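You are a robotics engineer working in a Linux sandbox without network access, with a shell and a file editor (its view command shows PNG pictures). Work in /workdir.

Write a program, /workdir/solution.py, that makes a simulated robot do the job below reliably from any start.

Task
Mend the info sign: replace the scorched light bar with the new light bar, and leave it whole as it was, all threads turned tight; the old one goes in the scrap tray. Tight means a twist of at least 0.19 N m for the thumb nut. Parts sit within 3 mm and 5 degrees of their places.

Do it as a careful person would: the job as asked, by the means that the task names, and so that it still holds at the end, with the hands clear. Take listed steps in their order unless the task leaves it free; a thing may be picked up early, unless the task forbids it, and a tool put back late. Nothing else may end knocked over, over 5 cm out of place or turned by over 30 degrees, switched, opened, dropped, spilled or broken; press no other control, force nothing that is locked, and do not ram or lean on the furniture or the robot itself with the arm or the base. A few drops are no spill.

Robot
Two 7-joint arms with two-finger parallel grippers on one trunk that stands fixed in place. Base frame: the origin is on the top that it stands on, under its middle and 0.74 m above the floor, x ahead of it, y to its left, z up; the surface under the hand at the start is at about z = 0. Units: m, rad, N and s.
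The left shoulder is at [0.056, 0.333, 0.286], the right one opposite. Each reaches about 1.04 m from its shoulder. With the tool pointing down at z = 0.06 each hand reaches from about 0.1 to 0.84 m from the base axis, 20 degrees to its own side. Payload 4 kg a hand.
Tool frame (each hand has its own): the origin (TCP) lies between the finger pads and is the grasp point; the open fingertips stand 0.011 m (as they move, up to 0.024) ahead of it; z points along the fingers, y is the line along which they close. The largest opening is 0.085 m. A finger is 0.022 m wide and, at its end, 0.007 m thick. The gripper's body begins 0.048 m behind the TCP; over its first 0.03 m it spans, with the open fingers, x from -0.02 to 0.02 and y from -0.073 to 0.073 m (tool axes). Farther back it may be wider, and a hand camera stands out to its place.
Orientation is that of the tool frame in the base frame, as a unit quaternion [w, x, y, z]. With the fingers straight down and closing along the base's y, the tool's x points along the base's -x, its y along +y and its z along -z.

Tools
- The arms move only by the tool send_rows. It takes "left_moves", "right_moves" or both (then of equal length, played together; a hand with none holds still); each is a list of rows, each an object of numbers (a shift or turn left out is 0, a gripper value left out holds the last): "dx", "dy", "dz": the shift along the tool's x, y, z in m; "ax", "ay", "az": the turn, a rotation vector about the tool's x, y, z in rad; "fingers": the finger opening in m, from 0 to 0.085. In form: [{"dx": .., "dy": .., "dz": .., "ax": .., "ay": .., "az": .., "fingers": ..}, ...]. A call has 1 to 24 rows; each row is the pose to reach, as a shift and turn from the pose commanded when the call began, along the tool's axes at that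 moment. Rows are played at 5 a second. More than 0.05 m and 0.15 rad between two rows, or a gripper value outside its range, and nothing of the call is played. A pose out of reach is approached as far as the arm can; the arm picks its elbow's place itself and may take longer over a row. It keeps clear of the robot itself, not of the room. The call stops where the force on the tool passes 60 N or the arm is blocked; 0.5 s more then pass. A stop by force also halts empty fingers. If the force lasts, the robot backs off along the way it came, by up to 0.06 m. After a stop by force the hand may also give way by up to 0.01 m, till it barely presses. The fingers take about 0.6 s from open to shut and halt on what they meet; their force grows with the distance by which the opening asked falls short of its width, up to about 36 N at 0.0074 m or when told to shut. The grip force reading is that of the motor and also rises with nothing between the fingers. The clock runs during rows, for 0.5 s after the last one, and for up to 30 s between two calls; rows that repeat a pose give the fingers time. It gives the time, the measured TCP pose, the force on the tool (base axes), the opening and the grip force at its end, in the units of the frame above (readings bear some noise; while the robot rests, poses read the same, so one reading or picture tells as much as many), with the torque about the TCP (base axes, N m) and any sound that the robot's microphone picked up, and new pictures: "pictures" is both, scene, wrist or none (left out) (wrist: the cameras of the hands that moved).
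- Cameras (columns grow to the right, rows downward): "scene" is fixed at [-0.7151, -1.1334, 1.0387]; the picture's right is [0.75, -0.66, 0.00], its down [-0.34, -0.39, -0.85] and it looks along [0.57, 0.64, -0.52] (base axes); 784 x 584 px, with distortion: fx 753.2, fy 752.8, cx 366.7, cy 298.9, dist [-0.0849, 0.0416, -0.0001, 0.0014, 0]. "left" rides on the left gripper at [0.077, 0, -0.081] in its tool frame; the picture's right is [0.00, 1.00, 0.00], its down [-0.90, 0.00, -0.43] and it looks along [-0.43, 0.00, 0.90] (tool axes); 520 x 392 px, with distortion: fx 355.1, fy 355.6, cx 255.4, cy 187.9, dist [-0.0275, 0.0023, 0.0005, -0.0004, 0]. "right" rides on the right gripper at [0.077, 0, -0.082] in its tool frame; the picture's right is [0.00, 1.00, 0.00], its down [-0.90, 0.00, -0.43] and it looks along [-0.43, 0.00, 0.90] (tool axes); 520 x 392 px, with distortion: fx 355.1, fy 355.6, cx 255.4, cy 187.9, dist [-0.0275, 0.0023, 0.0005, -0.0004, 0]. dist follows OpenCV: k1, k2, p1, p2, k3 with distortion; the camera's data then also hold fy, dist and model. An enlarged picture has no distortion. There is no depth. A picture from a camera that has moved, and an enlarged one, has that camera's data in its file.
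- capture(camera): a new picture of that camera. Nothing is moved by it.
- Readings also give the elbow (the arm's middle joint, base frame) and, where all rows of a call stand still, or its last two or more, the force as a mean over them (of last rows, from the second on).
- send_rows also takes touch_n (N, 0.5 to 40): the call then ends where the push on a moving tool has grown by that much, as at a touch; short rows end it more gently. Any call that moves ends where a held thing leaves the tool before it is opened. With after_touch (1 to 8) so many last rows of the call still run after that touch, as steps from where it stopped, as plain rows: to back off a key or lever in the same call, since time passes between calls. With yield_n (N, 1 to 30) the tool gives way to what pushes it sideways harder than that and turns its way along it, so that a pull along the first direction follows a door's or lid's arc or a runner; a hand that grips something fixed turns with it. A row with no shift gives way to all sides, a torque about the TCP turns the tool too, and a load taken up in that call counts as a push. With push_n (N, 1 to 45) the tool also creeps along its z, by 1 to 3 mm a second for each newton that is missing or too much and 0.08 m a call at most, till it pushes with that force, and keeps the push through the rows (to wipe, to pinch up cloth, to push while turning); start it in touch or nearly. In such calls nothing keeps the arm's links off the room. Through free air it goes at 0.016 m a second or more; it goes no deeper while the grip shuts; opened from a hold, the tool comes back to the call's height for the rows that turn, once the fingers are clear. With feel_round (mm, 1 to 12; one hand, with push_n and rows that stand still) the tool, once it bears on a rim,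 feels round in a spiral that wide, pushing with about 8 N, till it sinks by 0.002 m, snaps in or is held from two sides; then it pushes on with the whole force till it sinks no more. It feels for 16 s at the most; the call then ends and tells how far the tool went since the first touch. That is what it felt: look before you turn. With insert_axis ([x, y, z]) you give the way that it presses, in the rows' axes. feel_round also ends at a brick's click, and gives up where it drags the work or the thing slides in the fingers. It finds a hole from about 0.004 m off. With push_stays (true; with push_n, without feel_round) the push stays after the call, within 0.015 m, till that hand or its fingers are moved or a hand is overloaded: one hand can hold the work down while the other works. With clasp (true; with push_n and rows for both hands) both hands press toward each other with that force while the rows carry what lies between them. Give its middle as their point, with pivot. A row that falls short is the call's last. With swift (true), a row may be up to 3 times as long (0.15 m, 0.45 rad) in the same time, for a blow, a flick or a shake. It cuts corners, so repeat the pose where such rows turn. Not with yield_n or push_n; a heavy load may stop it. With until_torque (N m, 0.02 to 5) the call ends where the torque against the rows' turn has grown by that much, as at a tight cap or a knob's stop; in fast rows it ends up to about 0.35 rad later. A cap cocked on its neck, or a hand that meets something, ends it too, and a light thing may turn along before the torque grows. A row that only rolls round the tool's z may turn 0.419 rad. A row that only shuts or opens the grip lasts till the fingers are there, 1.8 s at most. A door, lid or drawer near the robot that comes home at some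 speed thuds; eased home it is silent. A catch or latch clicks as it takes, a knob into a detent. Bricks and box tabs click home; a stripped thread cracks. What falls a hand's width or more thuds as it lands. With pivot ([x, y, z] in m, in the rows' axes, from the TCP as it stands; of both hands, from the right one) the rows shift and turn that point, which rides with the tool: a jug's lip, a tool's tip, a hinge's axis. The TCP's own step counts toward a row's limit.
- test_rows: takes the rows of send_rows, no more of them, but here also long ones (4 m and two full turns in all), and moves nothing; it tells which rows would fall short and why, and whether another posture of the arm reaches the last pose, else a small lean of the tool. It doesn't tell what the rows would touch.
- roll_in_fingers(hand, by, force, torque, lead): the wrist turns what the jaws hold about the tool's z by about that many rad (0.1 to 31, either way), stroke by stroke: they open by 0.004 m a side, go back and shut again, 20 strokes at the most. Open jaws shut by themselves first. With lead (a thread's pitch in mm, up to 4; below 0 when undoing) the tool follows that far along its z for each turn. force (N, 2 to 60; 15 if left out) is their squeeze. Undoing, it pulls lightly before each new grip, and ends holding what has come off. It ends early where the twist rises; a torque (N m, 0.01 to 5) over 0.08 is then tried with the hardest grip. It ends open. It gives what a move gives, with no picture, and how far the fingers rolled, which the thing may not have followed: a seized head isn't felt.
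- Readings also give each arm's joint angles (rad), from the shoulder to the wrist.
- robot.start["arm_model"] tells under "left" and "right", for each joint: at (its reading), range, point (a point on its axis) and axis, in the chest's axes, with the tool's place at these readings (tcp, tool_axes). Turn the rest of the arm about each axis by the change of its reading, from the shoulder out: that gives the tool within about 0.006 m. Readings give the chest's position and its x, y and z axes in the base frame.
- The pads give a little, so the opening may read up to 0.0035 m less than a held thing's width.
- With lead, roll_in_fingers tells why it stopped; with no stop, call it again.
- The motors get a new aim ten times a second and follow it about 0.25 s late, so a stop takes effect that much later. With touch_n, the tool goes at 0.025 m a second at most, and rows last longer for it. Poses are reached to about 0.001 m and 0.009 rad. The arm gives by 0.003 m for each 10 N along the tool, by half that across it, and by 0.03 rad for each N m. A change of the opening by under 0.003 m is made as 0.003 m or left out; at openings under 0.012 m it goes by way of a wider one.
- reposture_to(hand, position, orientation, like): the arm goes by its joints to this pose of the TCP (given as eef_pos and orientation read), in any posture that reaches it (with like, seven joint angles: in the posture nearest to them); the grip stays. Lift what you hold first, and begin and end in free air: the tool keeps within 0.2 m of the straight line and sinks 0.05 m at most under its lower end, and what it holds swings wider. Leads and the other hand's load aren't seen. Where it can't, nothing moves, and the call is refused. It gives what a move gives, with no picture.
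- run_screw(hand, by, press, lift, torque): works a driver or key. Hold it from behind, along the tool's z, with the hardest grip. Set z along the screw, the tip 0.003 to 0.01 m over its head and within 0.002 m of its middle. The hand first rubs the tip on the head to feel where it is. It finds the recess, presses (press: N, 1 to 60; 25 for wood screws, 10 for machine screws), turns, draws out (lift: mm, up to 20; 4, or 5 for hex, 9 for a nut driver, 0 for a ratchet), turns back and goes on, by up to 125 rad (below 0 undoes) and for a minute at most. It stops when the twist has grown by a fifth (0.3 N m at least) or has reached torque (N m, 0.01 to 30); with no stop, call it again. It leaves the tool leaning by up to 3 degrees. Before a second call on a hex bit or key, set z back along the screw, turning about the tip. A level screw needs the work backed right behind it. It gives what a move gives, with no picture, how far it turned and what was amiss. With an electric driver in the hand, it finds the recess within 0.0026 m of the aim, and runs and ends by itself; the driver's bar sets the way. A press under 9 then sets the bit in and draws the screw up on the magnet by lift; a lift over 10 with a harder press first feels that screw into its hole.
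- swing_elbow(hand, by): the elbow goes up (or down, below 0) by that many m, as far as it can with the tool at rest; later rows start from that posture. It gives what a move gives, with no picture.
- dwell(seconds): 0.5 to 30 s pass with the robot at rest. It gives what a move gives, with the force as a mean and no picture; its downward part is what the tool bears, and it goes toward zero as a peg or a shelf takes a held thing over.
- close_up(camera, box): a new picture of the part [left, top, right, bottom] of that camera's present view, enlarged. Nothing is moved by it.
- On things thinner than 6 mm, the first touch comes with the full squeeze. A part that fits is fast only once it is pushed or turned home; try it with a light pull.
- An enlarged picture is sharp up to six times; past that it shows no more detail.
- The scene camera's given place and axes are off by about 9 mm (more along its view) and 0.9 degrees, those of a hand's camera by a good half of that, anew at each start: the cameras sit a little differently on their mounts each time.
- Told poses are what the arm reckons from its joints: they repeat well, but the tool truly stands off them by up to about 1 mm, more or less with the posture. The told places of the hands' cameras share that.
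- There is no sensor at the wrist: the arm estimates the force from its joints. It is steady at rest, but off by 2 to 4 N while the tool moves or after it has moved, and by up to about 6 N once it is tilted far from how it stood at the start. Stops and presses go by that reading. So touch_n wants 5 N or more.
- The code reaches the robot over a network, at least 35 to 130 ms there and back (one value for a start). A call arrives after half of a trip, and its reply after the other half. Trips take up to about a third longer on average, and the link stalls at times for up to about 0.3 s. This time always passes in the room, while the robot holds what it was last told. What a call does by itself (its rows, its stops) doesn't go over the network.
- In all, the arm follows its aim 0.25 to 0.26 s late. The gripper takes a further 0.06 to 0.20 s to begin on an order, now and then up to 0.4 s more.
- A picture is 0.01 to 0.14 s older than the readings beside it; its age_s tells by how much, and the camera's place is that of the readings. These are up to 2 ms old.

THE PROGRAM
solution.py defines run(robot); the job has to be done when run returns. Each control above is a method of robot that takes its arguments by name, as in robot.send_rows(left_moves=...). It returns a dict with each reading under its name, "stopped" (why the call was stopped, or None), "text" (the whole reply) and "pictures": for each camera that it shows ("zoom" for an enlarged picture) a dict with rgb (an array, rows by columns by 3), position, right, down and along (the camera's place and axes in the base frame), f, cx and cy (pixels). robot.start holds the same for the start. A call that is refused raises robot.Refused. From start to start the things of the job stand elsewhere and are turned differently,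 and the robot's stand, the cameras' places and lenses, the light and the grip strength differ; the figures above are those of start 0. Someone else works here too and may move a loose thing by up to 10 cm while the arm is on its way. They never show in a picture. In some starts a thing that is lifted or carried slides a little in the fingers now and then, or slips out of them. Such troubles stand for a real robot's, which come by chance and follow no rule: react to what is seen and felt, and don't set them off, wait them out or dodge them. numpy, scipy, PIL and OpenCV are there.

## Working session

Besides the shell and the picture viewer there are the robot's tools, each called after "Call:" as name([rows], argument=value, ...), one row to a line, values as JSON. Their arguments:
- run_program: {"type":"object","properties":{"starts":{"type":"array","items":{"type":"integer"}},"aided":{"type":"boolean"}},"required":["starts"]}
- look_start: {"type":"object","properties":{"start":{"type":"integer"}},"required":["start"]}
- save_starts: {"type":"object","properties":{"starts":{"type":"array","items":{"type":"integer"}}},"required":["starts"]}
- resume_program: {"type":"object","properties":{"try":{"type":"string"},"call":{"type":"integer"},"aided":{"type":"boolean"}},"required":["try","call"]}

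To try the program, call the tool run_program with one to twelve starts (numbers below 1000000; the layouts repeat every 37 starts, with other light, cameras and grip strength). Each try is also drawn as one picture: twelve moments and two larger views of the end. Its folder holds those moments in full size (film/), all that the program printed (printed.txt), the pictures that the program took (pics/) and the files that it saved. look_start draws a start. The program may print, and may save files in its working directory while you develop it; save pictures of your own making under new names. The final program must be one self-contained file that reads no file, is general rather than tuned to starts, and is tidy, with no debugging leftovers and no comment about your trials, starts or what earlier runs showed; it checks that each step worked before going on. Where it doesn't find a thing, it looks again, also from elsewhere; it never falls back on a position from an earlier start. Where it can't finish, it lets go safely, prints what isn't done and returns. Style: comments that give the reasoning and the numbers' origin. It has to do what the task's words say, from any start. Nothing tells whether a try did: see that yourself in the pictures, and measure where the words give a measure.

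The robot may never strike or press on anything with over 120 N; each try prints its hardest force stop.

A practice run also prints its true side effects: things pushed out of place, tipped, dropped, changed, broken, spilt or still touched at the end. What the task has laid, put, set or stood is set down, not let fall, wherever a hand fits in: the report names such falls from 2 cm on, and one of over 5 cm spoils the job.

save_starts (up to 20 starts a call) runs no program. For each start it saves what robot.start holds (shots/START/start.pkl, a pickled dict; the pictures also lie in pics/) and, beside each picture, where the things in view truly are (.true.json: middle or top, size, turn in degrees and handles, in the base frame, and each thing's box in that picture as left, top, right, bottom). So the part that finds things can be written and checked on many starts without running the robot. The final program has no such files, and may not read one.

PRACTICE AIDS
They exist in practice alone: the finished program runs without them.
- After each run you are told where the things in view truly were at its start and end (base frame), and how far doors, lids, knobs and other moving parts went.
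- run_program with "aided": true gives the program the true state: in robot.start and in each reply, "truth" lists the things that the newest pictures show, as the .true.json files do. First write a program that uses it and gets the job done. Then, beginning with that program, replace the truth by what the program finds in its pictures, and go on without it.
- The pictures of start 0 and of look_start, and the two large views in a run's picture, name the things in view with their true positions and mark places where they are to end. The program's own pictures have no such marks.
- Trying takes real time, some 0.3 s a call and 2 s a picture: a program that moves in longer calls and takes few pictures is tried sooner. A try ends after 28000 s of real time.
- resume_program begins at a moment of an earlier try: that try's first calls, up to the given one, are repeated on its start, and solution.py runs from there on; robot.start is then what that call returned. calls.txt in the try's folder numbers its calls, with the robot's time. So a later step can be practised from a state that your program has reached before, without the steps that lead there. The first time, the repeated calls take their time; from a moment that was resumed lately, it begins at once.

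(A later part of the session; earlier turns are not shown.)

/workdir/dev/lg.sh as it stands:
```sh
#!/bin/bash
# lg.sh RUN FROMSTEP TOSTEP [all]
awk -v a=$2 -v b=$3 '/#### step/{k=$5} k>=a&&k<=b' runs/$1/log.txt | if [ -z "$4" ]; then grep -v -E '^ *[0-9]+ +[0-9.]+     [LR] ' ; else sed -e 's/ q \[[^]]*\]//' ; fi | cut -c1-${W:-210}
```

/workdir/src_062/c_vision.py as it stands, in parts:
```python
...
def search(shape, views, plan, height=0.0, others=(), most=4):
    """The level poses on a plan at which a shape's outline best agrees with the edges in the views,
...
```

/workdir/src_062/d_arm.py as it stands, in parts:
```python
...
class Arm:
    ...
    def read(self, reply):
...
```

Call:
run_program(starts=[220,221,222,223,224,225,226,227,228,229,230,231], aided=true)

```text
start 220: the program ran to its end; ended at 734 s after 335 calls; force stops 0; side effects: none; picture: runs/063_start220/film.png
truly, at the start (base frame, m): sign housing middle [0.264, 0.072, 0.027], turned -39.0 degrees; new light bar middle [0.234, -0.272, 0.008], turned -86.0 degrees; sign face middle [0.264, 0.072, 0.047], turned -39.0 degrees; sign frame middle [0.264, 0.072, 0.047], turned -39.0 degrees; thumb nut middle [0.15, 0.162, 0.053], turned -39.0 degrees; thumb nut middle [0.377, -0.019, 0.053], turned -39.0 degrees; scrap top [0.413, -0.336, 0.004], turned 49.0 degrees; scrap tray middle [0.413, -0.336, 0.014], turned 49.0 degrees; repair leaflet middle [0.661, 0.095, 0.133], turned -84.0 degrees
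truly, at the end (base frame, m): sign housing middle [0.264, 0.072, 0.027], turned -39.0 degrees; light bar middle [0.235, 0.036, 0.013], turned -39.0 degrees; new light bar middle [0.264, 0.072, 0.013], turned -39.0 degrees; light bar middle [0.293, 0.108, 0.013], turned -39.0 degrees; sign face middle [0.36, 0.448, 0.024], turned 90.0 degrees; sign frame middle [0.359, 0.449, 0.007], turned 90.0 degrees; thumb nut middle [0.401, 0.209, 0.008], turned -88.0 degrees; thumb nut middle [0.4, -0.131, 0.008], turned 4.0 degrees; scorched light bar middle [0.4, -0.339, 0.012], turned -135.0 degrees; scrap top [0.413, -0.336, 0.004], turned 49.0 degrees; repair leaflet middle [0.661, 0.095, 0.133], turned -84.0 degrees
Setback: the scorched bar slipped out of the fingers.
Setback: the new bar slipped out of the fingers.
The sign is mended.

start 221: the program ran to its end; ended at 1651 s after 625 calls; force stops 0; side effects: none; picture: runs/063_start221/film.png
truly, at the start (base frame, m): sign housing middle [0.31, 0.27, 0.027], turned -121.0 degrees; new light bar middle [0.204, -0.228, 0.008], turned 177.0 degrees; sign face middle [0.31, 0.27, 0.047], turned -121.0 degrees; sign frame middle [0.31, 0.27, 0.047], turned -121.0 degrees; thumb nut middle [0.385, 0.394, 0.053], turned -121.0 degrees; thumb nut middle [0.235, 0.146, 0.053], turned -121.0 degrees; scrap top [0.359, -0.067, 0.004], turned -36.0 degrees; scrap tray middle [0.359, -0.067, 0.014], turned -36.0 degrees; repair leaflet middle [0.706, 0.112, 0.133], turned -88.0 degrees
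truly, at the end (base frame, m): sign face middle [0.48, -0.39, 0.024], turned -180.0 degrees; sign frame middle [0.479, -0.39, 0.007], turned -180.0 degrees; thumb nut middle [0.44, 0.091, 0.008], turned -87.0 degrees
Setback: the scorched bar slipped out of the fingers.
Setback: the scorched bar wasn't found.
Setback: the scorched bar wasn't found.
Setback: the fingers didn't close on the scorched bar.
Setback: the scorched bar wasn't found.
Setback: the scorched bar wasn't found.
Not done: put the scorched bar in the tray; fit the new bar; check a good bar; check a good bar; fit the face; fit the frame; screw a thumb nut tight; screw a thumb nut tight; clear the hands.

start 222: the program ran to its end; ended at 668 s after 314 calls; force stops 0; side effects: none; picture: runs/063_start222/film.png
truly, at the start (base frame, m): sign housing middle [0.325, 0.187, 0.027], turned -32.0 degrees; new light bar middle [0.279, -0.077, 0.008], turned -74.0 degrees; sign face middle [0.325, 0.187, 0.047], turned -32.0 degrees; sign frame middle [0.325, 0.187, 0.047], turned -32.0 degrees; thumb nut middle [0.202, 0.265, 0.053], turned -32.0 degrees; thumb nut middle [0.447, 0.109, 0.053], turned -32.0 degrees; scrap top [0.348, -0.393, 0.004], turned 7.0 degrees; repair leaflet middle [0.66, -0.216, 0.133], turned -104.0 degrees; scrap tray middle [0.348, -0.393, 0.014], turned 7.0 degrees
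truly, at the end (base frame, m): sign housing middle [0.324, 0.187, 0.027], turned -33.0 degrees; light bar middle [0.299, 0.148, 0.013], turned -33.0 degrees; new light bar middle [0.323, 0.187, 0.013], turned -33.0 degrees; light bar middle [0.349, 0.226, 0.013], turned -33.0 degrees; sign face middle [0.541, 0.371, 0.024], turned -30.0 degrees; sign frame middle [0.541, 0.372, 0.007], turned -30.0 degrees; thumb nut middle [0.062, 0.151, 0.008], turned -42.0 degrees; thumb nut middle [0.442, -0.03, 0.008], turned -6.0 degrees; scorched light bar middle [0.349, -0.393, 0.012], turned -172.0 degrees; scrap top [0.348, -0.393, 0.004], turned 7.0 degrees
Setback: the new bar slipped out of the fingers.
The sign is mended.

start 223: the program ran to its end; ended at 616 s after 265 calls; force stops 0; side effects: none; picture: runs/063_start223/film.png
truly, at the start (base frame, m): sign housing middle [0.369, 0.125, 0.027], turned -85.0 degrees; new light bar middle [0.122, -0.199, 0.008], turned 11.0 degrees; sign face middle [0.369, 0.125, 0.047], turned -85.0 degrees; sign frame middle [0.369, 0.125, 0.047], turned -85.0 degrees; thumb nut middle [0.355, 0.269, 0.053], turned -85.0 degrees; thumb nut middle [0.382, -0.019, 0.053], turned -85.0 degrees; scrap top [0.407, -0.222, 0.004], turned 108.0 degrees; scrap tray middle [0.407, -0.222, 0.014], turned 108.0 degrees; repair leaflet middle [0.674, 0.01, 0.133], turned -76.0 degrees
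truly, at the end (base frame, m): sign housing middle [0.368, 0.125, 0.027], turned -85.0 degrees; light bar middle [0.322, 0.12, 0.013], turned -85.0 degrees; new light bar middle [0.368, 0.124, 0.013], turned 95.0 degrees; light bar middle [0.414, 0.129, 0.013], turned -85.0 degrees; sign face middle [0.44, -0.509, 0.024], turned 180.0 degrees; sign frame middle [0.44, -0.509, 0.007], turned 180.0 degrees; thumb nut middle [0.18, 0.131, 0.008], turned -2.0 degrees; thumb nut middle [0.241, -0.07, 0.008], turned -45.0 degrees; scorched light bar middle [0.408, -0.222, 0.012], turned -72.0 degrees; scrap top [0.407, -0.222, 0.004], turned 108.0 degrees; repair leaflet middle [0.674, 0.01, 0.133], turned -76.0 degrees; scrap tray middle [0.407, -0.222, 0.014], turned 108.0 degrees
The sign is mended.

start 224: the program ran to its end; ended at 703 s after 290 calls; force stops 0; side effects: is dead was dropped, not set down; picture: runs/063_start224/film.png
truly, at the start (base frame, m): sign housing middle [0.34, 0.006, 0.027], turned -83.0 degrees; new light bar middle [0.095, -0.218, 0.008], turned 13.0 degrees; sign face middle [0.34, 0.006, 0.047], turned -83.0 degrees; sign frame middle [0.34, 0.006, 0.047], turned -83.0 degrees; thumb nut middle [0.322, 0.15, 0.053], turned -83.0 degrees; thumb nut middle [0.357, -0.138, 0.053], turned -83.0 degrees; scrap top [0.253, -0.471, 0.004], turned 15.0 degrees; repair leaflet middle [0.607, -0.051, 0.133], turned -84.0 degrees; scrap tray middle [0.253, -0.471, 0.014], turned 15.0 degrees
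truly, at the end (base frame, m): sign housing middle [0.34, 0.006, 0.027], turned -83.0 degrees; light bar middle [0.294, 0.0, 0.013], turned -83.0 degrees; new light bar middle [0.36, 0.018, 0.013], turned 97.0 degrees; light bar middle [0.386, 0.011, 0.013], turned -83.0 degrees; sign face middle [0.341, 0.309, 0.024], turned 0.0 degrees; sign frame middle [0.341, 0.309, 0.007], turned 0.0 degrees; thumb nut middle [0.14, 0.149, 0.008], turned 43.0 degrees; thumb nut middle [0.361, -0.25, 0.008], turned 41.0 degrees; scorched light bar middle [0.245, -0.482, 0.012], turned -164.0 degrees; scrap top [0.253, -0.471, 0.004], turned 15.0 degrees
Setback: the scorched bar slipped out of the fingers.
Setback: the new bar slipped out of the fingers.
Setback: no hand can bring the new bar to its place.
Setback: no hand can bring the new bar to its place.
Setback: no hand can bring the new bar to its place.
Setback: no hand can bring the new bar to its place.
Setback: no hand can bring the new bar to its place.
Not done: fit the new bar; check a good bar; check a good bar; fit the face; fit the frame; screw a thumb nut tight; screw a thumb nut tight; clear the hands.

start 225: the program ran to its end; ended at 663 s after 278 calls; force stops 0; side effects: none; picture: runs/063_start225/film.png
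truly, at the start (base frame, m): sign housing middle [0.337, 0.112, 0.027], turned -97.0 degrees; new light bar middle [0.171, -0.212, 0.008], turned -157.0 degrees; sign face middle [0.337, 0.112, 0.047], turned -97.0 degrees; sign frame middle [0.337, 0.112, 0.047], turned -97.0 degrees; thumb nut middle [0.353, 0.257, 0.053], turned -97.0 degrees; thumb nut middle [0.32, -0.032, 0.053], turned -97.0 degrees; scrap top [0.425, -0.32, 0.004], turned -114.0 degrees; repair leaflet middle [0.713, 0.101, 0.133], turned -85.0 degrees; scrap tray middle [0.425, -0.32, 0.014], turned -114.0 degrees
truly, at the end (base frame, m): sign housing middle [0.336, 0.112, 0.027], turned -97.0 degrees; light bar middle [0.29, 0.118, 0.013], turned -97.0 degrees; new light bar middle [0.336, 0.112, 0.013], turned -97.0 degrees; light bar middle [0.382, 0.107, 0.013], turned -97.0 degrees; sign face middle [0.401, 0.53, 0.024], turned 0.0 degrees; sign frame middle [0.401, 0.53, 0.007], turned 0.0 degrees; thumb nut middle [0.341, -0.131, 0.008], turned -175.0 degrees; scorched light bar middle [0.437, -0.317, 0.013], turned -112.0 degrees; scrap top [0.425, -0.32, 0.004], turned -114.0 degrees; repair leaflet middle [0.713, 0.101, 0.133], turned -85.0 degrees
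Setback: the scorched bar slipped out of the fingers.
The sign is mended.

start 226: the program ran to its end; ended at 904 s after 411 calls; force stops 0; side effects: none; picture: runs/063_start226/film.png
truly, at the start (base frame, m): sign housing middle [0.271, -0.049, 0.027], turned -111.0 degrees; new light bar middle [0.167, -0.421, 0.008], turned 78.0 degrees; sign face middle [0.271, -0.049, 0.047], turned -111.0 degrees; sign frame middle [0.271, -0.049, 0.047], turned -111.0 degrees; thumb nut middle [0.324, 0.086, 0.053], turned -111.0 degrees; thumb nut middle [0.218, -0.184, 0.053], turned -111.0 degrees; scrap top [0.384, -0.421, 0.004], turned -128.0 degrees; scrap tray middle [0.384, -0.421, 0.014], turned -128.0 degrees; repair leaflet middle [0.667, -0.158, 0.133], turned -74.0 degrees
truly, at the end (base frame, m): sign housing middle [0.271, -0.049, 0.027], turned -111.0 degrees; light bar middle [0.228, -0.032, 0.013], turned -111.0 degrees; new light bar middle [0.271, -0.049, 0.013], turned 69.0 degrees; light bar middle [0.314, -0.066, 0.013], turned -111.0 degrees; sign face middle [0.16, -0.692, 0.024], turned 180.0 degrees; sign frame middle [0.16, -0.691, 0.007], turned 180.0 degrees; thumb nut middle [0.301, -0.291, 0.008], turned 43.0 degrees; scorched light bar middle [0.383, -0.42, 0.012], turned -128.0 degrees; scrap top [0.384, -0.421, 0.004], turned -128.0 degrees; scrap tray middle [0.384, -0.421, 0.014], turned -128.0 degrees
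Setback: the new bar slipped out of the fingers.
Setback: the new bar isn't where it was.
The sign is mended.

start 227: the program ran to its end; ended at 708 s after 323 calls; force stops 0; side effects: none; picture: runs/063_start227/film.png
truly, at the start (base frame, m): sign housing middle [0.305, 0.221, 0.027], turned -34.0 degrees; new light bar middle [0.113, -0.143, 0.008], turned 148.0 degrees; sign face middle [0.305, 0.221, 0.047], turned -34.0 degrees; sign frame middle [0.305, 0.221, 0.047], turned -34.0 degrees; thumb nut middle [0.185, 0.303, 0.053], turned -34.0 degrees; thumb nut middle [0.425, 0.14, 0.053], turned -34.0 degrees; scrap top [0.394, -0.181, 0.004], turned -172.0 degrees; scrap tray middle [0.394, -0.181, 0.014], turned -172.0 degrees; repair leaflet middle [0.684, 0.028, 0.133], turned -101.0 degrees
truly, at the end (base frame, m): sign housing middle [0.327, 0.222, 0.027], turned -34.0 degrees; light bar middle [0.301, 0.184, 0.013], turned -34.0 degrees; new light bar middle [0.328, 0.222, 0.013], turned -34.0 degrees; light bar middle [0.353, 0.26, 0.013], turned -34.0 degrees; sign face middle [0.38, 0.49, 0.024], turned -30.0 degrees; sign frame middle [0.38, 0.49, 0.007], turned -30.0 degrees; thumb nut middle [0.241, 0.031, 0.008], turned -2.0 degrees; thumb nut middle [0.44, 0.01, 0.008], turned 1.0 degrees; scorched light bar middle [0.397, -0.179, 0.012], turned 8.0 degrees; scrap top [0.394, -0.181, 0.004], turned -172.0 degrees; repair leaflet middle [0.684, 0.028, 0.133], turned -101.0 degrees; scrap tray middle [0.394, -0.181, 0.014], turned -172.0 degrees
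Setback: the new bar isn't where it was.
The sign is mended.

start 228: the program ran to its end; ended at 728 s after 329 calls; force stops 0; side effects: none; picture: runs/063_start228/film.png
truly, at the start (base frame, m): sign housing middle [0.245, -0.045, 0.027], turned -27.0 degrees; new light bar middle [0.333, -0.324, 0.008], turned 9.0 degrees; sign face middle [0.245, -0.045, 0.047], turned -27.0 degrees; sign frame middle [0.245, -0.045, 0.047], turned -27.0 degrees; thumb nut middle [0.116, 0.02, 0.053], turned -27.0 degrees; thumb nut middle [0.375, -0.11, 0.053], turned -27.0 degrees; scrap top [0.232, -0.548, 0.004], turned -13.0 degrees; repair leaflet middle [0.569, -0.245, 0.133], turned -89.0 degrees; scrap tray middle [0.232, -0.548, 0.014], turned -13.0 degrees
truly, at the end (base frame, m): sign housing middle [0.265, -0.027, 0.027], turned -25.0 degrees; light bar middle [0.245, -0.068, 0.013], turned -25.0 degrees; new light bar middle [0.265, -0.027, 0.013], turned -25.0 degrees; light bar middle [0.284, 0.015, 0.013], turned -25.0 degrees; sign face middle [0.419, 0.269, 0.024], turned -90.0 degrees; sign frame middle [0.419, 0.27, 0.007], turned 90.0 degrees; thumb nut middle [0.26, 0.171, 0.008], turned 3.0 degrees; thumb nut middle [0.24, -0.23, 0.008], turned -5.0 degrees; scorched light bar middle [0.234, -0.548, 0.012], turned -13.0 degrees; scrap top [0.232, -0.548, 0.004], turned -13.0 degrees; repair leaflet middle [0.569, -0.245, 0.133], turned -89.0 degrees
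Setback: the new bar isn't where it was.
Setback: the new bar slipped out of the fingers.
The sign is mended.

start 229: the program ran to its end; ended at 914 s after 397 calls; force stops 0; side effects: is dead was dropped, not set down; picture: runs/063_start229/film.png
truly, at the start (base frame, m): sign housing middle [0.301, 0.12, 0.027], turned -109.0 degrees; new light bar middle [0.113, -0.133, 0.008], turned 22.0 degrees; sign face middle [0.301, 0.12, 0.047], turned -109.0 degrees; sign frame middle [0.301, 0.12, 0.047], turned -109.0 degrees; thumb nut middle [0.347, 0.258, 0.053], turned -109.0 degrees; thumb nut middle [0.254, -0.017, 0.053], turned -109.0 degrees; scrap top [0.363, -0.222, 0.004], turned -23.0 degrees; repair leaflet middle [0.663, -0.121, 0.133], turned -92.0 degrees; scrap tray middle [0.363, -0.222, 0.014], turned -23.0 degrees
truly, at the end (base frame, m): sign housing middle [0.301, 0.12, 0.027], turned -109.0 degrees; light bar middle [0.257, 0.135, 0.013], turned -109.0 degrees; new light bar middle [0.3, 0.12, 0.013], turned -109.0 degrees; light bar middle [0.344, 0.106, 0.013], turned -109.0 degrees; sign face middle [0.439, 0.45, 0.024], turned 0.0 degrees; sign frame middle [0.439, 0.45, 0.007], turned 0.0 degrees; thumb nut middle [0.48, 0.051, 0.008], turned -46.0 degrees; scorched light bar middle [0.363, -0.224, 0.013], turned 158.0 degrees; scrap tray middle [0.363, -0.222, 0.014], turned -23.0 degrees
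Setback: the scorched bar slipped out of the fingers.
Setback: the new bar can't be made out in the fingers.
Setback: the new bar slipped out of the fingers.
The sign is mended.

start 230: the program ran to its end; ended at 561 s after 258 calls; force stops 0; side effects: none; picture: runs/063_start230/film.png
truly, at the start (base frame, m): sign housing middle [0.259, -0.134, 0.027], turned -87.0 degrees; new light bar middle [0.227, -0.647, 0.008], turned 66.0 degrees; sign face middle [0.259, -0.134, 0.047], turned -87.0 degrees; sign frame middle [0.259, -0.134, 0.047], turned -87.0 degrees; thumb nut middle [0.252, 0.011, 0.053], turned -87.0 degrees; thumb nut middle [0.266, -0.278, 0.053], turned -87.0 degrees; scrap top [0.349, -0.591, 0.004], turned -86.0 degrees; scrap tray middle [0.349, -0.591, 0.014], turned -86.0 degrees; repair leaflet middle [0.622, -0.246, 0.133], turned -72.0 degrees
truly, at the end (base frame, m): sign housing middle [0.26, -0.133, 0.027], turned -87.0 degrees; light bar middle [0.214, -0.135, 0.013], turned -87.0 degrees; new light bar middle [0.26, -0.133, 0.013], turned 93.0 degrees; light bar middle [0.305, -0.131, 0.013], turned -87.0 degrees; sign face middle [0.241, 0.211, 0.024], turned -150.0 degrees; sign frame middle [0.241, 0.209, 0.007], turned -150.0 degrees; thumb nut middle [0.421, 0.129, 0.008], turned 44.0 degrees; thumb nut middle [0.362, 0.089, 0.008], turned -133.0 degrees; scorched light bar middle [0.349, -0.591, 0.012], turned -86.0 degrees; scrap top [0.349, -0.591, 0.004], turned -86.0 degrees; repair leaflet middle [0.622, -0.246, 0.133], turned -72.0 degrees
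The sign is mended.

start 231: the program ran to its end; ended at 637 s after 287 calls; force stops 0; side effects: is dead was dropped, not set down; picture: runs/063_start231/film.png
truly, at the start (base frame, m): sign housing middle [0.342, 0.19, 0.027], turned -25.0 degrees; new light bar middle [0.232, -0.197, 0.008], turned 117.0 degrees; sign face middle [0.342, 0.19, 0.047], turned -25.0 degrees; sign frame middle [0.342, 0.19, 0.047], turned -25.0 degrees; thumb nut middle [0.211, 0.253, 0.053], turned -25.0 degrees; thumb nut middle [0.473, 0.128, 0.053], turned -25.0 degrees; scrap top [0.456, -0.216, 0.004], turned 148.0 degrees; scrap tray middle [0.456, -0.216, 0.014], turned 148.0 degrees
truly, at the end (base frame, m): sign housing middle [0.34, 0.19, 0.027], turned -25.0 degrees; light bar middle [0.321, 0.149, 0.013], turned -25.0 degrees; new light bar middle [0.34, 0.19, 0.013], turned 155.0 degrees; light bar middle [0.36, 0.232, 0.013], turned -25.0 degrees; sign face middle [0.401, 0.489, 0.024], turned 1.0 degrees; sign frame middle [0.4, 0.489, 0.007], turned 0.0 degrees; thumb nut middle [0.241, 0.011, 0.008], turned -48.0 degrees; thumb nut middle [0.479, -0.03, 0.008], turned -7.0 degrees; scorched light bar middle [0.446, -0.214, 0.012], turned -33.0 degrees; scrap top [0.456, -0.216, 0.004], turned 148.0 degrees; repair leaflet middle [0.727, 0.14, 0.133], turned -92.0 degrees; scrap tray middle [0.456, -0.216, 0.014], turned 148.0 degrees
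Setback: the scorched bar slipped out of the fingers.
The sign is mended.
```

```bash
cd /workdir; for r in 063_start221 063_start225 063_start229; do echo "#### $r"; W=230 bash dev/lg.sh $r 8 8 | grep -E "FORCED|TROUBLE|guesses|recognise|close |== (find|turn_bar|close_in|put_down)|slips" | head -40; done
```

```text
#### 063_start221
 208  516.0 == close_in right scorched bar 
 219  535.9 == put_down right  scrap tray
 220  536.8 FORCED SLIP scorched bar (310.3 270.2 85.4 | 0.00 -0.00 -121.12) [-0.04 -0.04 -0.01  0.31  0.17 -0.04]
 223  544.5 TROUBLE the scorched bar slipped out of the fingers
 225  546.8 == find scorched bar
 232  566.7 guesses bare(207.6 -212.0 23.0 | 0.04 3.69 179.37) s0.81 n242 bare(142.2 -212.6 16.4 | 0.32 -5.67 0.70) s0.63 n196 (437.9 -302.4 -0.3 | -0.12 -4.01 3.14) s0.51 n253 (520.9 -293.6 10.6 | -0.48 8.24 -6.41) s0.48 n324
 243  608.2 close scorched bar (212.2 -211.3 0.7 | -0.03 15.00 178.99) d [ -3.11  -0.73 -22.59  -0.    11.49  -0.38] s0.19 n228 fits 1 
 243  608.2 recognise_bar (202.5 -225.8 3.8 | 0.01 -2.36 176.53) tilt 2 z-axis [ 0.04 -0.    1.  ] s1.00 n112 
 253  636.4 close scorched bar (143.3 -209.1 10.0 | 1.76 -16.41 -6.82) d [  0.56   3.5   -6.52   0.   -11.08  -7.42] s0.14 n276 fits 1 
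 253  636.4 recognise_bar (133.1 -223.5 -2.2 | 0.53 -0.24 -2.72) tilt 1 z-axis [-0.   -0.01  1.  ] s0.57 n196 
 261  659.6 close scorched bar (435.0 -310.7 -7.0 | -0.01 -5.40 1.79) d [-3.8  -8.1  -6.54 -0.   -1.39 -1.36] s0.56 n123 fits 1 
 261  659.6 recognise_bar (448.8 -314.3 10.2 | -0.03 -5.37 1.78) tilt 5 z-axis [-0.09 -0.    1.  ] s0.58 n196 
 265  672.3 close scorched bar (509.3 -308.0 0.1 | 0.10 4.49 -1.19) d [ -8.26 -15.57 -11.97  -0.    -3.79   5.21] s0.41 n166 fits 1 
 265  672.3 recognise_bar (536.2 -307.5 22.1 | -0.38 17.53 -5.94) tilt 18 z-axis [ 0.31 -0.02  0.95] s0.43 n194 
 265  672.3 TROUBLE the scorched bar wasn't found
 284  723.7 guesses bare(941.7 487.5 9.4 | -0.06 -0.40 90.65) s0.93 n98 bare(937.4 -506.9 14.9 | -0.10 0.23 89.72) s0.93 n98 bare(620.4 36.1 -1.7 | 0.02 10.36 90.50) s0.56 n380 bare(358.1 204.2 14.4 | 0.50 19.40 62.92) s0.62 n254
 289  741.5 close scorched bar (634.5 24.4 -18.9 | -8.65 46.02 72.31) d [ -8.57 -14.02 -19.08   0.01  44.66 -16.62] s0.21 n138 fits 1 TRUE [285. 274.] z4 y-120.0 t146
 289  741.5 recognise_bar (577.7 66.1 83.8 | 0.02 2.59 90.84) tilt 3 z-axis [-0.    0.05  1.  ] s0.66 n98 TRUE [285. 274.] z4 y-120.0 t146
 293  750.9 close scorched bar (339.0 196.8 -4.3 | 3.24 23.74 70.28) d [ -7.95  13.4  -22.93  -0.     4.94   7.27] s0.24 n140 fits 1 TRUE [285. 274.] z4 y-120.0 t146
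 293  750.9 recognise_bar (363.7 204.9 13.7 | 0.21 -5.76 60.55) tilt 6 z-axis [-0.05 -0.09  0.99] s0.56 n153 TRUE [285. 274.] z4 y-120.0 t146
 293  750.9 TROUBLE the scorched bar wasn't found
 293  750.9 == find scorched bar
 302  771.7 guesses bare(218.0 -215.5 18.7 | 0.17 2.21 178.61) s0.52 n259 (526.6 -299.3 3.4 | -0.00 -0.13 0.33) s0.50 n268 bare(611.0 148.1 5.5 | -0.02 0.49 91.61) s0.53 n196 bare(295.0 -231.2 0.1 | 0.07 0.76 177.53) s0.48 n294
 313  808.3 close scorched bar (225.8 -220.6 -3.0 | 0.10 -3.96 -177.26) d [ -7.11   4.88 -22.    -0.    -6.17   4.14] s0.21 n228 fits 1 
 313  808.3 recognise_bar (217.1 -224.3 9.8 | 0.15 -2.88 176.51) tilt 3 z-axis [ 0.05 -0.    1.  ] s0.66 n194 
 318  823.0 close scorched bar (508.5 -314.1 5.5 | -0.00 -0.17 0.19) d [-18.23 -14.75   2.07   0.    -0.04  -0.14] s0.32 n198 fits 1 
 318  823.0 recognise_bar (523.6 -303.2 16.7 | 0.04 4.75 1.30) tilt 5 z-axis [0.08 0.   1.  ] s0.41 n194 
 322  831.8 close scorched bar (597.9 86.3 3.7 | -0.02 0.25 91.89) d [-61.42  14.79  -2.34  -0.    -0.24   0.27] s0.23 n138 fits 1 
 322  831.8 recognise_bar (616.3 162.9 -13.9 | -6.39 37.54 72.49) tilt 42 z-axis [0.09 0.66 0.75] s0.48 n97 
 329  846.8 close scorched bar (288.1 -231.2 -14.9 | 0.09 -1.48 174.29) d [  7.11   0.25 -14.96   0.    -2.24  -3.23] s0.10 n145 fits 1 
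 329  846.8 recognise_bar (293.5 -230.7 -4.9 | 0.07 -1.99 177.58) tilt 2 z-axis [ 0.03 -0.    1.  ] s0.22 n124 
 329  846.8 TROUBLE the scorched bar wasn't found
 349  899.0 guesses bare(395.0 262.4 20.8 | -0.01 0.16 59.04) s0.62 n379 bare(576.3 -726.5 3.0 | -0.13 -3.53 4.50) s0.81 n98 bare(618.1 78.5 6.3 | -0.12 7.20 88.36) s0.61 n232 bare(510.2 -462.3 1.5 | -0.04 0.16 0.01) s0.60 n243
 355  921.0 close scorched bar (407.3 265.4 20.1 | -0.47 9.43 53.46) d [ 8.9  -8.99 -0.66  0.    9.33 -5.57] s0.15 n234 fits 1 TRUE [285. 274.] z4 y-120.0 t146
 355  921.0 recognise_bar (397.0 255.9 2.9 | -0.01 -0.59 59.04) tilt 1 z-axis [-0.01 -0.01  1.  ] s0.95 n137 TRUE [285. 274.] z4 y-120.0 t146
 363  948.3 close scorched bar (567.9 -726.9 18.9 | -0.14 3.42 7.90) d [-7.33  0.29 16.41 -0.    6.94  3.41] s0.17 n276 fits 1 TRUE [285. 274.] z4 y-120.0 t146
 363  948.3 recognise_bar (584.1 -723.9 -7.0 | -0.23 1.09 8.66) tilt 1 z-axis [0.02 0.01 1.  ] s0.19 n194 TRUE [285. 274.] z4 y-120.0 t146
 366  955.2 close scorched bar (609.0 16.9 23.2 | 0.12 9.04 89.97) d [-63.49   7.26   8.96   0.01   1.87   1.61] s0.23 n138 fits 1 TRUE [285. 274.] z4 y-120.0 t146
 366  955.2 recognise_bar (578.7 -25.6 87.5 | 0.03 0.44 91.66) tilt 0 z-axis [0.   0.01 1.  ] s0.70 n70 TRUE [285. 274.] z4 y-120.0 t146
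 370  965.2 close scorched bar (595.5 -462.4 -17.0 | -0.61 -5.51 12.18) d [ 85.31  -0.06 -18.2    0.    -5.72  12.16] s0.07 n124 fits 1 TRUE [285. 274.] z4 y-120.0 t146
#### 063_start225
 210  547.5 == close_in right scorched bar 
 218  558.6 == put_down right  scrap tray
 221  562.9 FORCED SLIP scorched bar (424.5 -319.8 84.1 | -0.06 0.47 -113.69) [-0.    0.03 -0.01 -0.42  0.15 -0.07]
 224  570.9 TROUBLE the scorched bar slipped out of the fingers
 227  574.4 == find scorched bar
 234  590.8 guesses bare(436.0 -318.0 4.6 | -0.04 0.21 67.70) s1.00 n294 bare(447.0 -317.3 30.5 | 0.06 -2.38 67.55) s0.51 n294 bare(402.9 -399.0 4.5 | -0.03 0.24 67.67) s0.52 n287 bare(468.8 -237.0 5.1 | 0.01 -0.98 68.25) s0.50 n2
 238  612.3 close scorched bar (434.6 -317.2 6.5 | -0.08 -0.07 67.71) d [ 0.14  1.52  1.91 -0.04 -0.27  0.01] s0.20 n276 fits 1 TRUE [ 437. -317.] z4 y-112.0 t90
 242  618.4 recognise_bar (443.5 -321.0 11.8 | -57.30 -0.02 -112.30) tilt 90 z-axis [-0.93  0.38 -0.  ] s1.00 n194 TRUE [ 437. -317.] z4 y-112.0 t90
#### 063_start229
 202  514.4 == close_in right scorched bar 
 213  535.4 == put_down right  scrap tray
 216  539.6 FORCED SLIP scorched bar (363.8 -221.8 85.2 | -0.03 0.02 157.10) [-0.01 -0.02 -0.01  0.28  0.08 -0.08]
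 219  546.8 TROUBLE the scorched bar slipped out of the fingers
 222  550.5 == find scorched bar
 229  567.5 guesses bare(362.0 -222.8 3.4 | 0.26 -0.16 158.21) s0.97 n294 bare(570.7 -198.3 8.3 | -0.06 2.84 87.11) s0.66 n260 bare(354.7 -236.8 39.0 | 0.10 2.24 157.15) s0.59 n294 bare(570.5 -226.7 7.8 | -0.03 1.21 88.12) s0.57 n
 233  588.5 close scorched bar (362.1 -224.7 6.8 | 0.24 -0.27 158.09) d [-0.81  1.78  3.39 -0.02 -0.11 -0.11] s0.14 n276 fits 1 TRUE [ 363. -224.] z4 y158.0 t90
 237  594.6 recognise_bar (365.6 -215.5 12.6 | -57.29 -0.35 157.77) tilt 90 z-axis [-0.37 -0.93  0.  ] s1.00 n194 TRUE [ 363. -224.] z4 y158.0 t90
```

```bash
cd /workdir; python - <<'EOF'
import glob,re
for f in sorted(glob.glob('runs/0[2-6]*/log.txt')):
    L=open(f).read().split('\n'); lift=None; forced=False
    for i,l in enumerate(L):
        if '== lift' in l: lift=i; forced=False
        if 'FORCED' in l: forced=True
        if 'TROUBLE' in l and 'slipped' in l and lift and not forced:
            mv=[x for x in L[lift:i] if re.match(r' *\d+ +[\d.]+     [LR] ',x)]
            t0=float(L[lift].split()[1]); t=float(l.split()[1])
            pos=[re.search(r'-> \(([^|]*)\|',m)[1] for m in mv]
            print(f[5:-8],l.split('the ')[1][:12],'dt %.1f'%(t-t0),'calls',len(mv),[m.split()[3] for m in mv],'from',pos[0],'to',pos[-1], 'snd' if 'thud' in ''.join(mv) else '')
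EOF
```

```text
027_start11 new bar slip dt 5.2 calls 3 ['send', 'send', 'repo'] from 737.5 -67.5 43.2  to 497.6 -96.9 115.9  
027_start17 thumb nut sl dt 3.0 calls 3 ['send', 'send', 'repo'] from 164.4 22.1 101.3  to 163.9 21.9 118.0  
027_start25 thumb nut sl dt 8.5 calls 4 ['send', 'send', 'repo', 'repo'] from 233.6 19.0 100.9  to 434.0 44.1 132.0  snd
040_start1 frame slippe dt 7.7 calls 4 ['send', 'send', 'repo', 'repo'] from 287.1 162.7 88.6  to 468.3 -425.8 113.6  
040_start1 thumb nut sl dt 1.3 calls 1 ['send'] from 221.3 -91.0 50.2  to 221.3 -91.0 50.2  
040_start13 frame slippe dt 8.9 calls 5 ['send', 'send', 'repo', 'repo', 'send'] from 332.7 87.0 89.2  to 345.6 608.9 97.4  
040_start13 thumb nut sl dt 2.6 calls 2 ['send', 'send'] from 481.0 350.5 50.2  to 480.9 350.8 118.3  
040_start13 thumb nut sl dt 2.6 calls 2 ['send', 'send'] from 499.0 331.3 50.7  to 499.3 330.6 118.5  snd
040_start4 new bar slip dt 2.3 calls 2 ['send', 'send'] from 155.4 -480.4 46.6  to 155.1 -480.6 117.0  
040_start4 new bar slip dt 1.6 calls 1 ['send'] from 156.1 -481.0 46.0  to 156.1 -481.0 46.0  
042_start25 frame slippe dt 1.6 calls 1 ['send'] from 424.7 131.2 49.8  to 424.7 131.2 49.8  
042_start5 thumb nut sl dt 5.9 calls 3 ['send', 'send', 'repo'] from 120.5 708.7 51.0  to 465.8 502.0 118.6  snd
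044_start37 frame slippe dt 1.3 calls 1 ['send'] from 322.5 96.3 89.0  to 322.5 96.3 89.0  
044_start59 thumb nut sl dt 6.9 calls 4 ['send', 'send', 'swin', 'repo'] from 375.0 50.0 103.4  to 373.2 -130.8 117.0  
045_start61 frame slippe dt 2.6 calls 2 ['send', 'send'] from 355.6 628.7 48.0  to 354.8 628.1 112.9  
045_start66 face slipped dt 2.4 calls 2 ['send', 'send'] from 399.9 314.4 56.6  to 400.2 314.1 117.3  
045_start68 new bar slip dt 4.3 calls 3 ['send', 'send', 'repo'] from 243.0 -95.2 44.2  to 312.3 -38.4 113.5  
045_start69 face slipped dt 2.1 calls 2 ['send', 'send'] from 440.3 453.0 56.2  to 440.5 453.5 116.9  
045_start70 frame slippe dt 7.2 calls 4 ['send', 'send', 'repo', 'send'] from 487.1 189.0 89.2  to 457.2 594.4 82.9  
061_start162 scorched bar dt 1.3 calls 1 ['send'] from 434.0 -116.3 50.9  to 434.0 -116.3 50.9  
061_start162 frame slippe dt 4.5 calls 3 ['send', 'send', 'repo'] from 478.8 354.5 48.7  to 516.5 274.0 114.8  snd
061_start162 frame slippe dt 1.6 calls 1 ['send'] from 511.5 289.8 48.8  to 511.5 289.8 48.8  
063_start222 new bar slip dt 4.2 calls 3 ['send', 'send', 'repo'] from 273.2 -57.7 44.5  to 302.8 52.6 116.5  snd
```

```bash
cd /workdir; W=230 bash dev/lg.sh 063_start221 8 8 | grep -E "FORCED|TROUBLE|guesses|recognise|== (find|turn_bar|close_in|put_down)|slips" | tail -n +22 | cut -c1-200| head -24; ls runs/063_start221/ov | tail -70 | tr '\n' ' '; python - <<'EOF'
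import cv2,glob,numpy as np
fs=sorted(glob.glob('/workdir/runs/063_start221/ov/*recognise*'))
T=[]
for f in fs[:24]:
    im=cv2.resize(cv2.imread(f),(390,294),interpolation=cv2.INTER_AREA); cv2.putText(im,f.split('/')[-1][:4],(4,16),0,.55,(0,0,255),2); T.append(im)
while len(T)%5: T.append(0*T[0])
cv2.imwrite('/workdir/dev/m.jpg',np.vstack([np.hstack(T[i:i+5]) for i in range(0,len(T),5)]),[1,88])
EOF
```

```text
 329  846.8 TROUBLE the scorched bar wasn't found
 349  899.0 guesses bare(395.0 262.4 20.8 | -0.01 0.16 59.04) s0.62 n379 bare(576.3 -726.5 3.0 | -0.13 -3.53 4.50) s0.81 n98 bare(618.1 78.5 6.3 | -0.12 7.20 88.36) s0.61 n232 bare(510.2 -462.3 1.5 | 
 355  921.0 recognise_bar (397.0 255.9 2.9 | -0.01 -0.59 59.04) tilt 1 z-axis [-0.01 -0.01  1.  ] s0.95 n137 TRUE [285. 274.] z4 y-120.0 t146
 363  948.3 recognise_bar (584.1 -723.9 -7.0 | -0.23 1.09 8.66) tilt 1 z-axis [0.02 0.01 1.  ] s0.19 n194 TRUE [285. 274.] z4 y-120.0 t146
 366  955.2 recognise_bar (578.7 -25.6 87.5 | 0.03 0.44 91.66) tilt 0 z-axis [0.   0.01 1.  ] s0.70 n70 TRUE [285. 274.] z4 y-120.0 t146
 370  965.2 recognise_bar (508.8 -461.3 6.3 | -0.05 1.13 -0.25) tilt 1 z-axis [0.02 0.   1.  ] s0.56 n196 TRUE [285. 274.] z4 y-120.0 t146
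 370  965.2 TROUBLE the scorched bar wasn't found
 370  965.2 == find scorched bar
 378  982.0 guesses (426.4 -300.7 2.2 | 0.04 -0.02 0.21) s0.47 n296 bare(111.5 -221.2 1.6 | 0.11 -2.24 175.74) s0.55 n157 (439.5 -299.8 3.2 | 0.41 -5.88 4.78) s0.48 n263 bare(314.1 -110.5 10.8 | -0.00
 382 1003.3 recognise_bar (426.1 -317.7 2.6 | 0.06 -2.55 -0.66) tilt 3 z-axis [-0.04 -0.    1.  ] s0.51 n182 TRUE [285. 274.] z4 y-120.0 t146
 386 1014.5 recognise_bar (127.4 -215.8 35.5 | 0.11 1.66 177.63) tilt 2 z-axis [-0.03  0.    1.  ] s0.45 n97 
 394 1036.4 recognise_bar (439.5 -297.8 4.9 | 0.97 -5.08 -1.14) tilt 5 z-axis [-0.09 -0.02  1.  ] s0.37 n196 
 398 1049.7 recognise_bar (314.7 -111.4 5.2 | 0.00 1.22 144.17) tilt 1 z-axis [-0.02  0.01  1.  ] s0.45 n194 
 398 1049.7 TROUBLE the scorched bar wasn't found
 417 1102.8 guesses bare(607.2 -736.5 1.7 | -0.00 0.65 0.91) s0.73 n107 bare(394.6 262.2 21.8 | 0.01 0.18 59.02) s0.55 n323 bare(225.2 -233.6 18.9 | 0.43 19.63 2.22) s0.57 n269 (280.4 288.5 8.9 | -0.0
 420 1123.5 recognise_bar (628.0 -740.0 -3.2 | -0.23 3.25 -6.02) tilt 3 z-axis [ 0.06 -0.    1.  ] s0.24 n98 TRUE [285. 274.] z4 y-120.0 t146
 426 1138.3 recognise_bar (399.5 266.1 6.2 | 0.01 0.16 59.13) tilt 0 z-axis [0. 0. 1.] s0.54 n133 TRUE [285. 274.] z4 y-120.0 t146
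 438 1164.2 recognise_bar (231.2 -228.4 34.3 | 1.48 -19.56 176.62) tilt 160 z-axis [-0.34 -0.01 -0.94] s0.81 n52 
 438 1164.2 == turn_bar scorched bar
 438 1164.2 == close_in left scorched bar 
 448 1182.5 TROUBLE the fingers didn't close on the scorched bar
 451 1185.8 == find scorched bar
 460 1202.8 guesses bare(192.1 -221.5 19.2 | 0.02 -0.84 177.13) s0.68 n294 bare(217.9 -225.1 9.3 | 0.32 12.22 179.71) s0.65 n234 bare(207.9 -234.1 18.6 | -0.06 0.21 177.02) s0.50 n294 (354.9 -9.1 15.8
 469 1234.4 recognise_bar (194.6 -226.7 -0.5 | 0.02 -0.31 177.22) tilt 0 z-axis [0.01 0.   1.  ] s0.74 n70 
0243_close_scorchedbar.jpg 0243_recognise_bar.jpg 0253_close_scorchedbar.jpg 0253_recognise_bar.jpg 0261_close_scorchedbar.jpg 0261_recognise_bar.jpg 0265_close_scorchedbar.jpg 0265_recognise_bar.jpg 0289_close_scorchedbar.jpg 0289_recognise_bar.jpg 0293_close_scorchedbar.jpg 0293_recognise_bar.jpg 0313_close_scorchedbar.jpg 0313_recognise_bar.jpg 0318_close_scorchedbar.jpg 0318_recognise_bar.jpg 0322_close_scorchedbar.jpg 0322_recognise_bar.jpg 0329_close_scorchedbar.jpg 0329_recognise_bar.jpg 0355_close_scorchedbar.jpg 0355_recognise_bar.jpg 0363_close_scorchedbar.jpg 0363_recognise_bar.jpg 0366_close_scorchedbar.jpg 0366_recognise_bar.jpg 0370_close_scorchedbar.jpg 0370_recognise_bar.jpg 0382_close_scorchedbar.jpg 0382_recognise_bar.jpg 0386_close_scorchedbar.jpg 0386_recognise_bar.jpg 0394_close_scorchedbar.jpg 0394_recognise_bar.jpg 0398_close_scorchedbar.jpg 0398_recognise_bar.jpg 0420_close_scorchedbar.jpg 0420_recognise_bar.jpg 0426_close_scorchedbar.jpg 0426_recognise_bar.jpg 0434_close_scorchedbar.jpg 0438_recognise_bar.jpg 0469_close_scorchedbar.jpg 0469_recognise_bar.jpg 0479_close_scorchedbar.jpg 0479_recognise_bar.jpg 0491_close_scorchedbar.jpg 0491_recognise_bar.jpg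 0495_close_scorchedbar.jpg 0495_recognise_bar.jpg 0521_close_scorchedbar.jpg 0521_recognise_bar.jpg 0532_close_scorchedbar.jpg 0532_recognise_bar.jpg 0551_close_scorchedbar.jpg 0551_recognise_bar.jpg 0558_close_scorchedbar.jpg 0558_recognise_bar.jpg 0567_close_scorchedbar.jpg 0567_recognise_bar.jpg 0578_close_scorchedbar.jpg 0578_recognise_bar.jpg 0607_close_scorchedbar.jpg 0607_recognise_bar.jpg 0615_close_scorchedbar.jpg 0615_recognise_bar.jpg 0618_close_scorchedbar.jpg 0618_recognise_bar.jpg 0623_close_scorchedbar.jpg 0623_recognise_bar.jpg 
```

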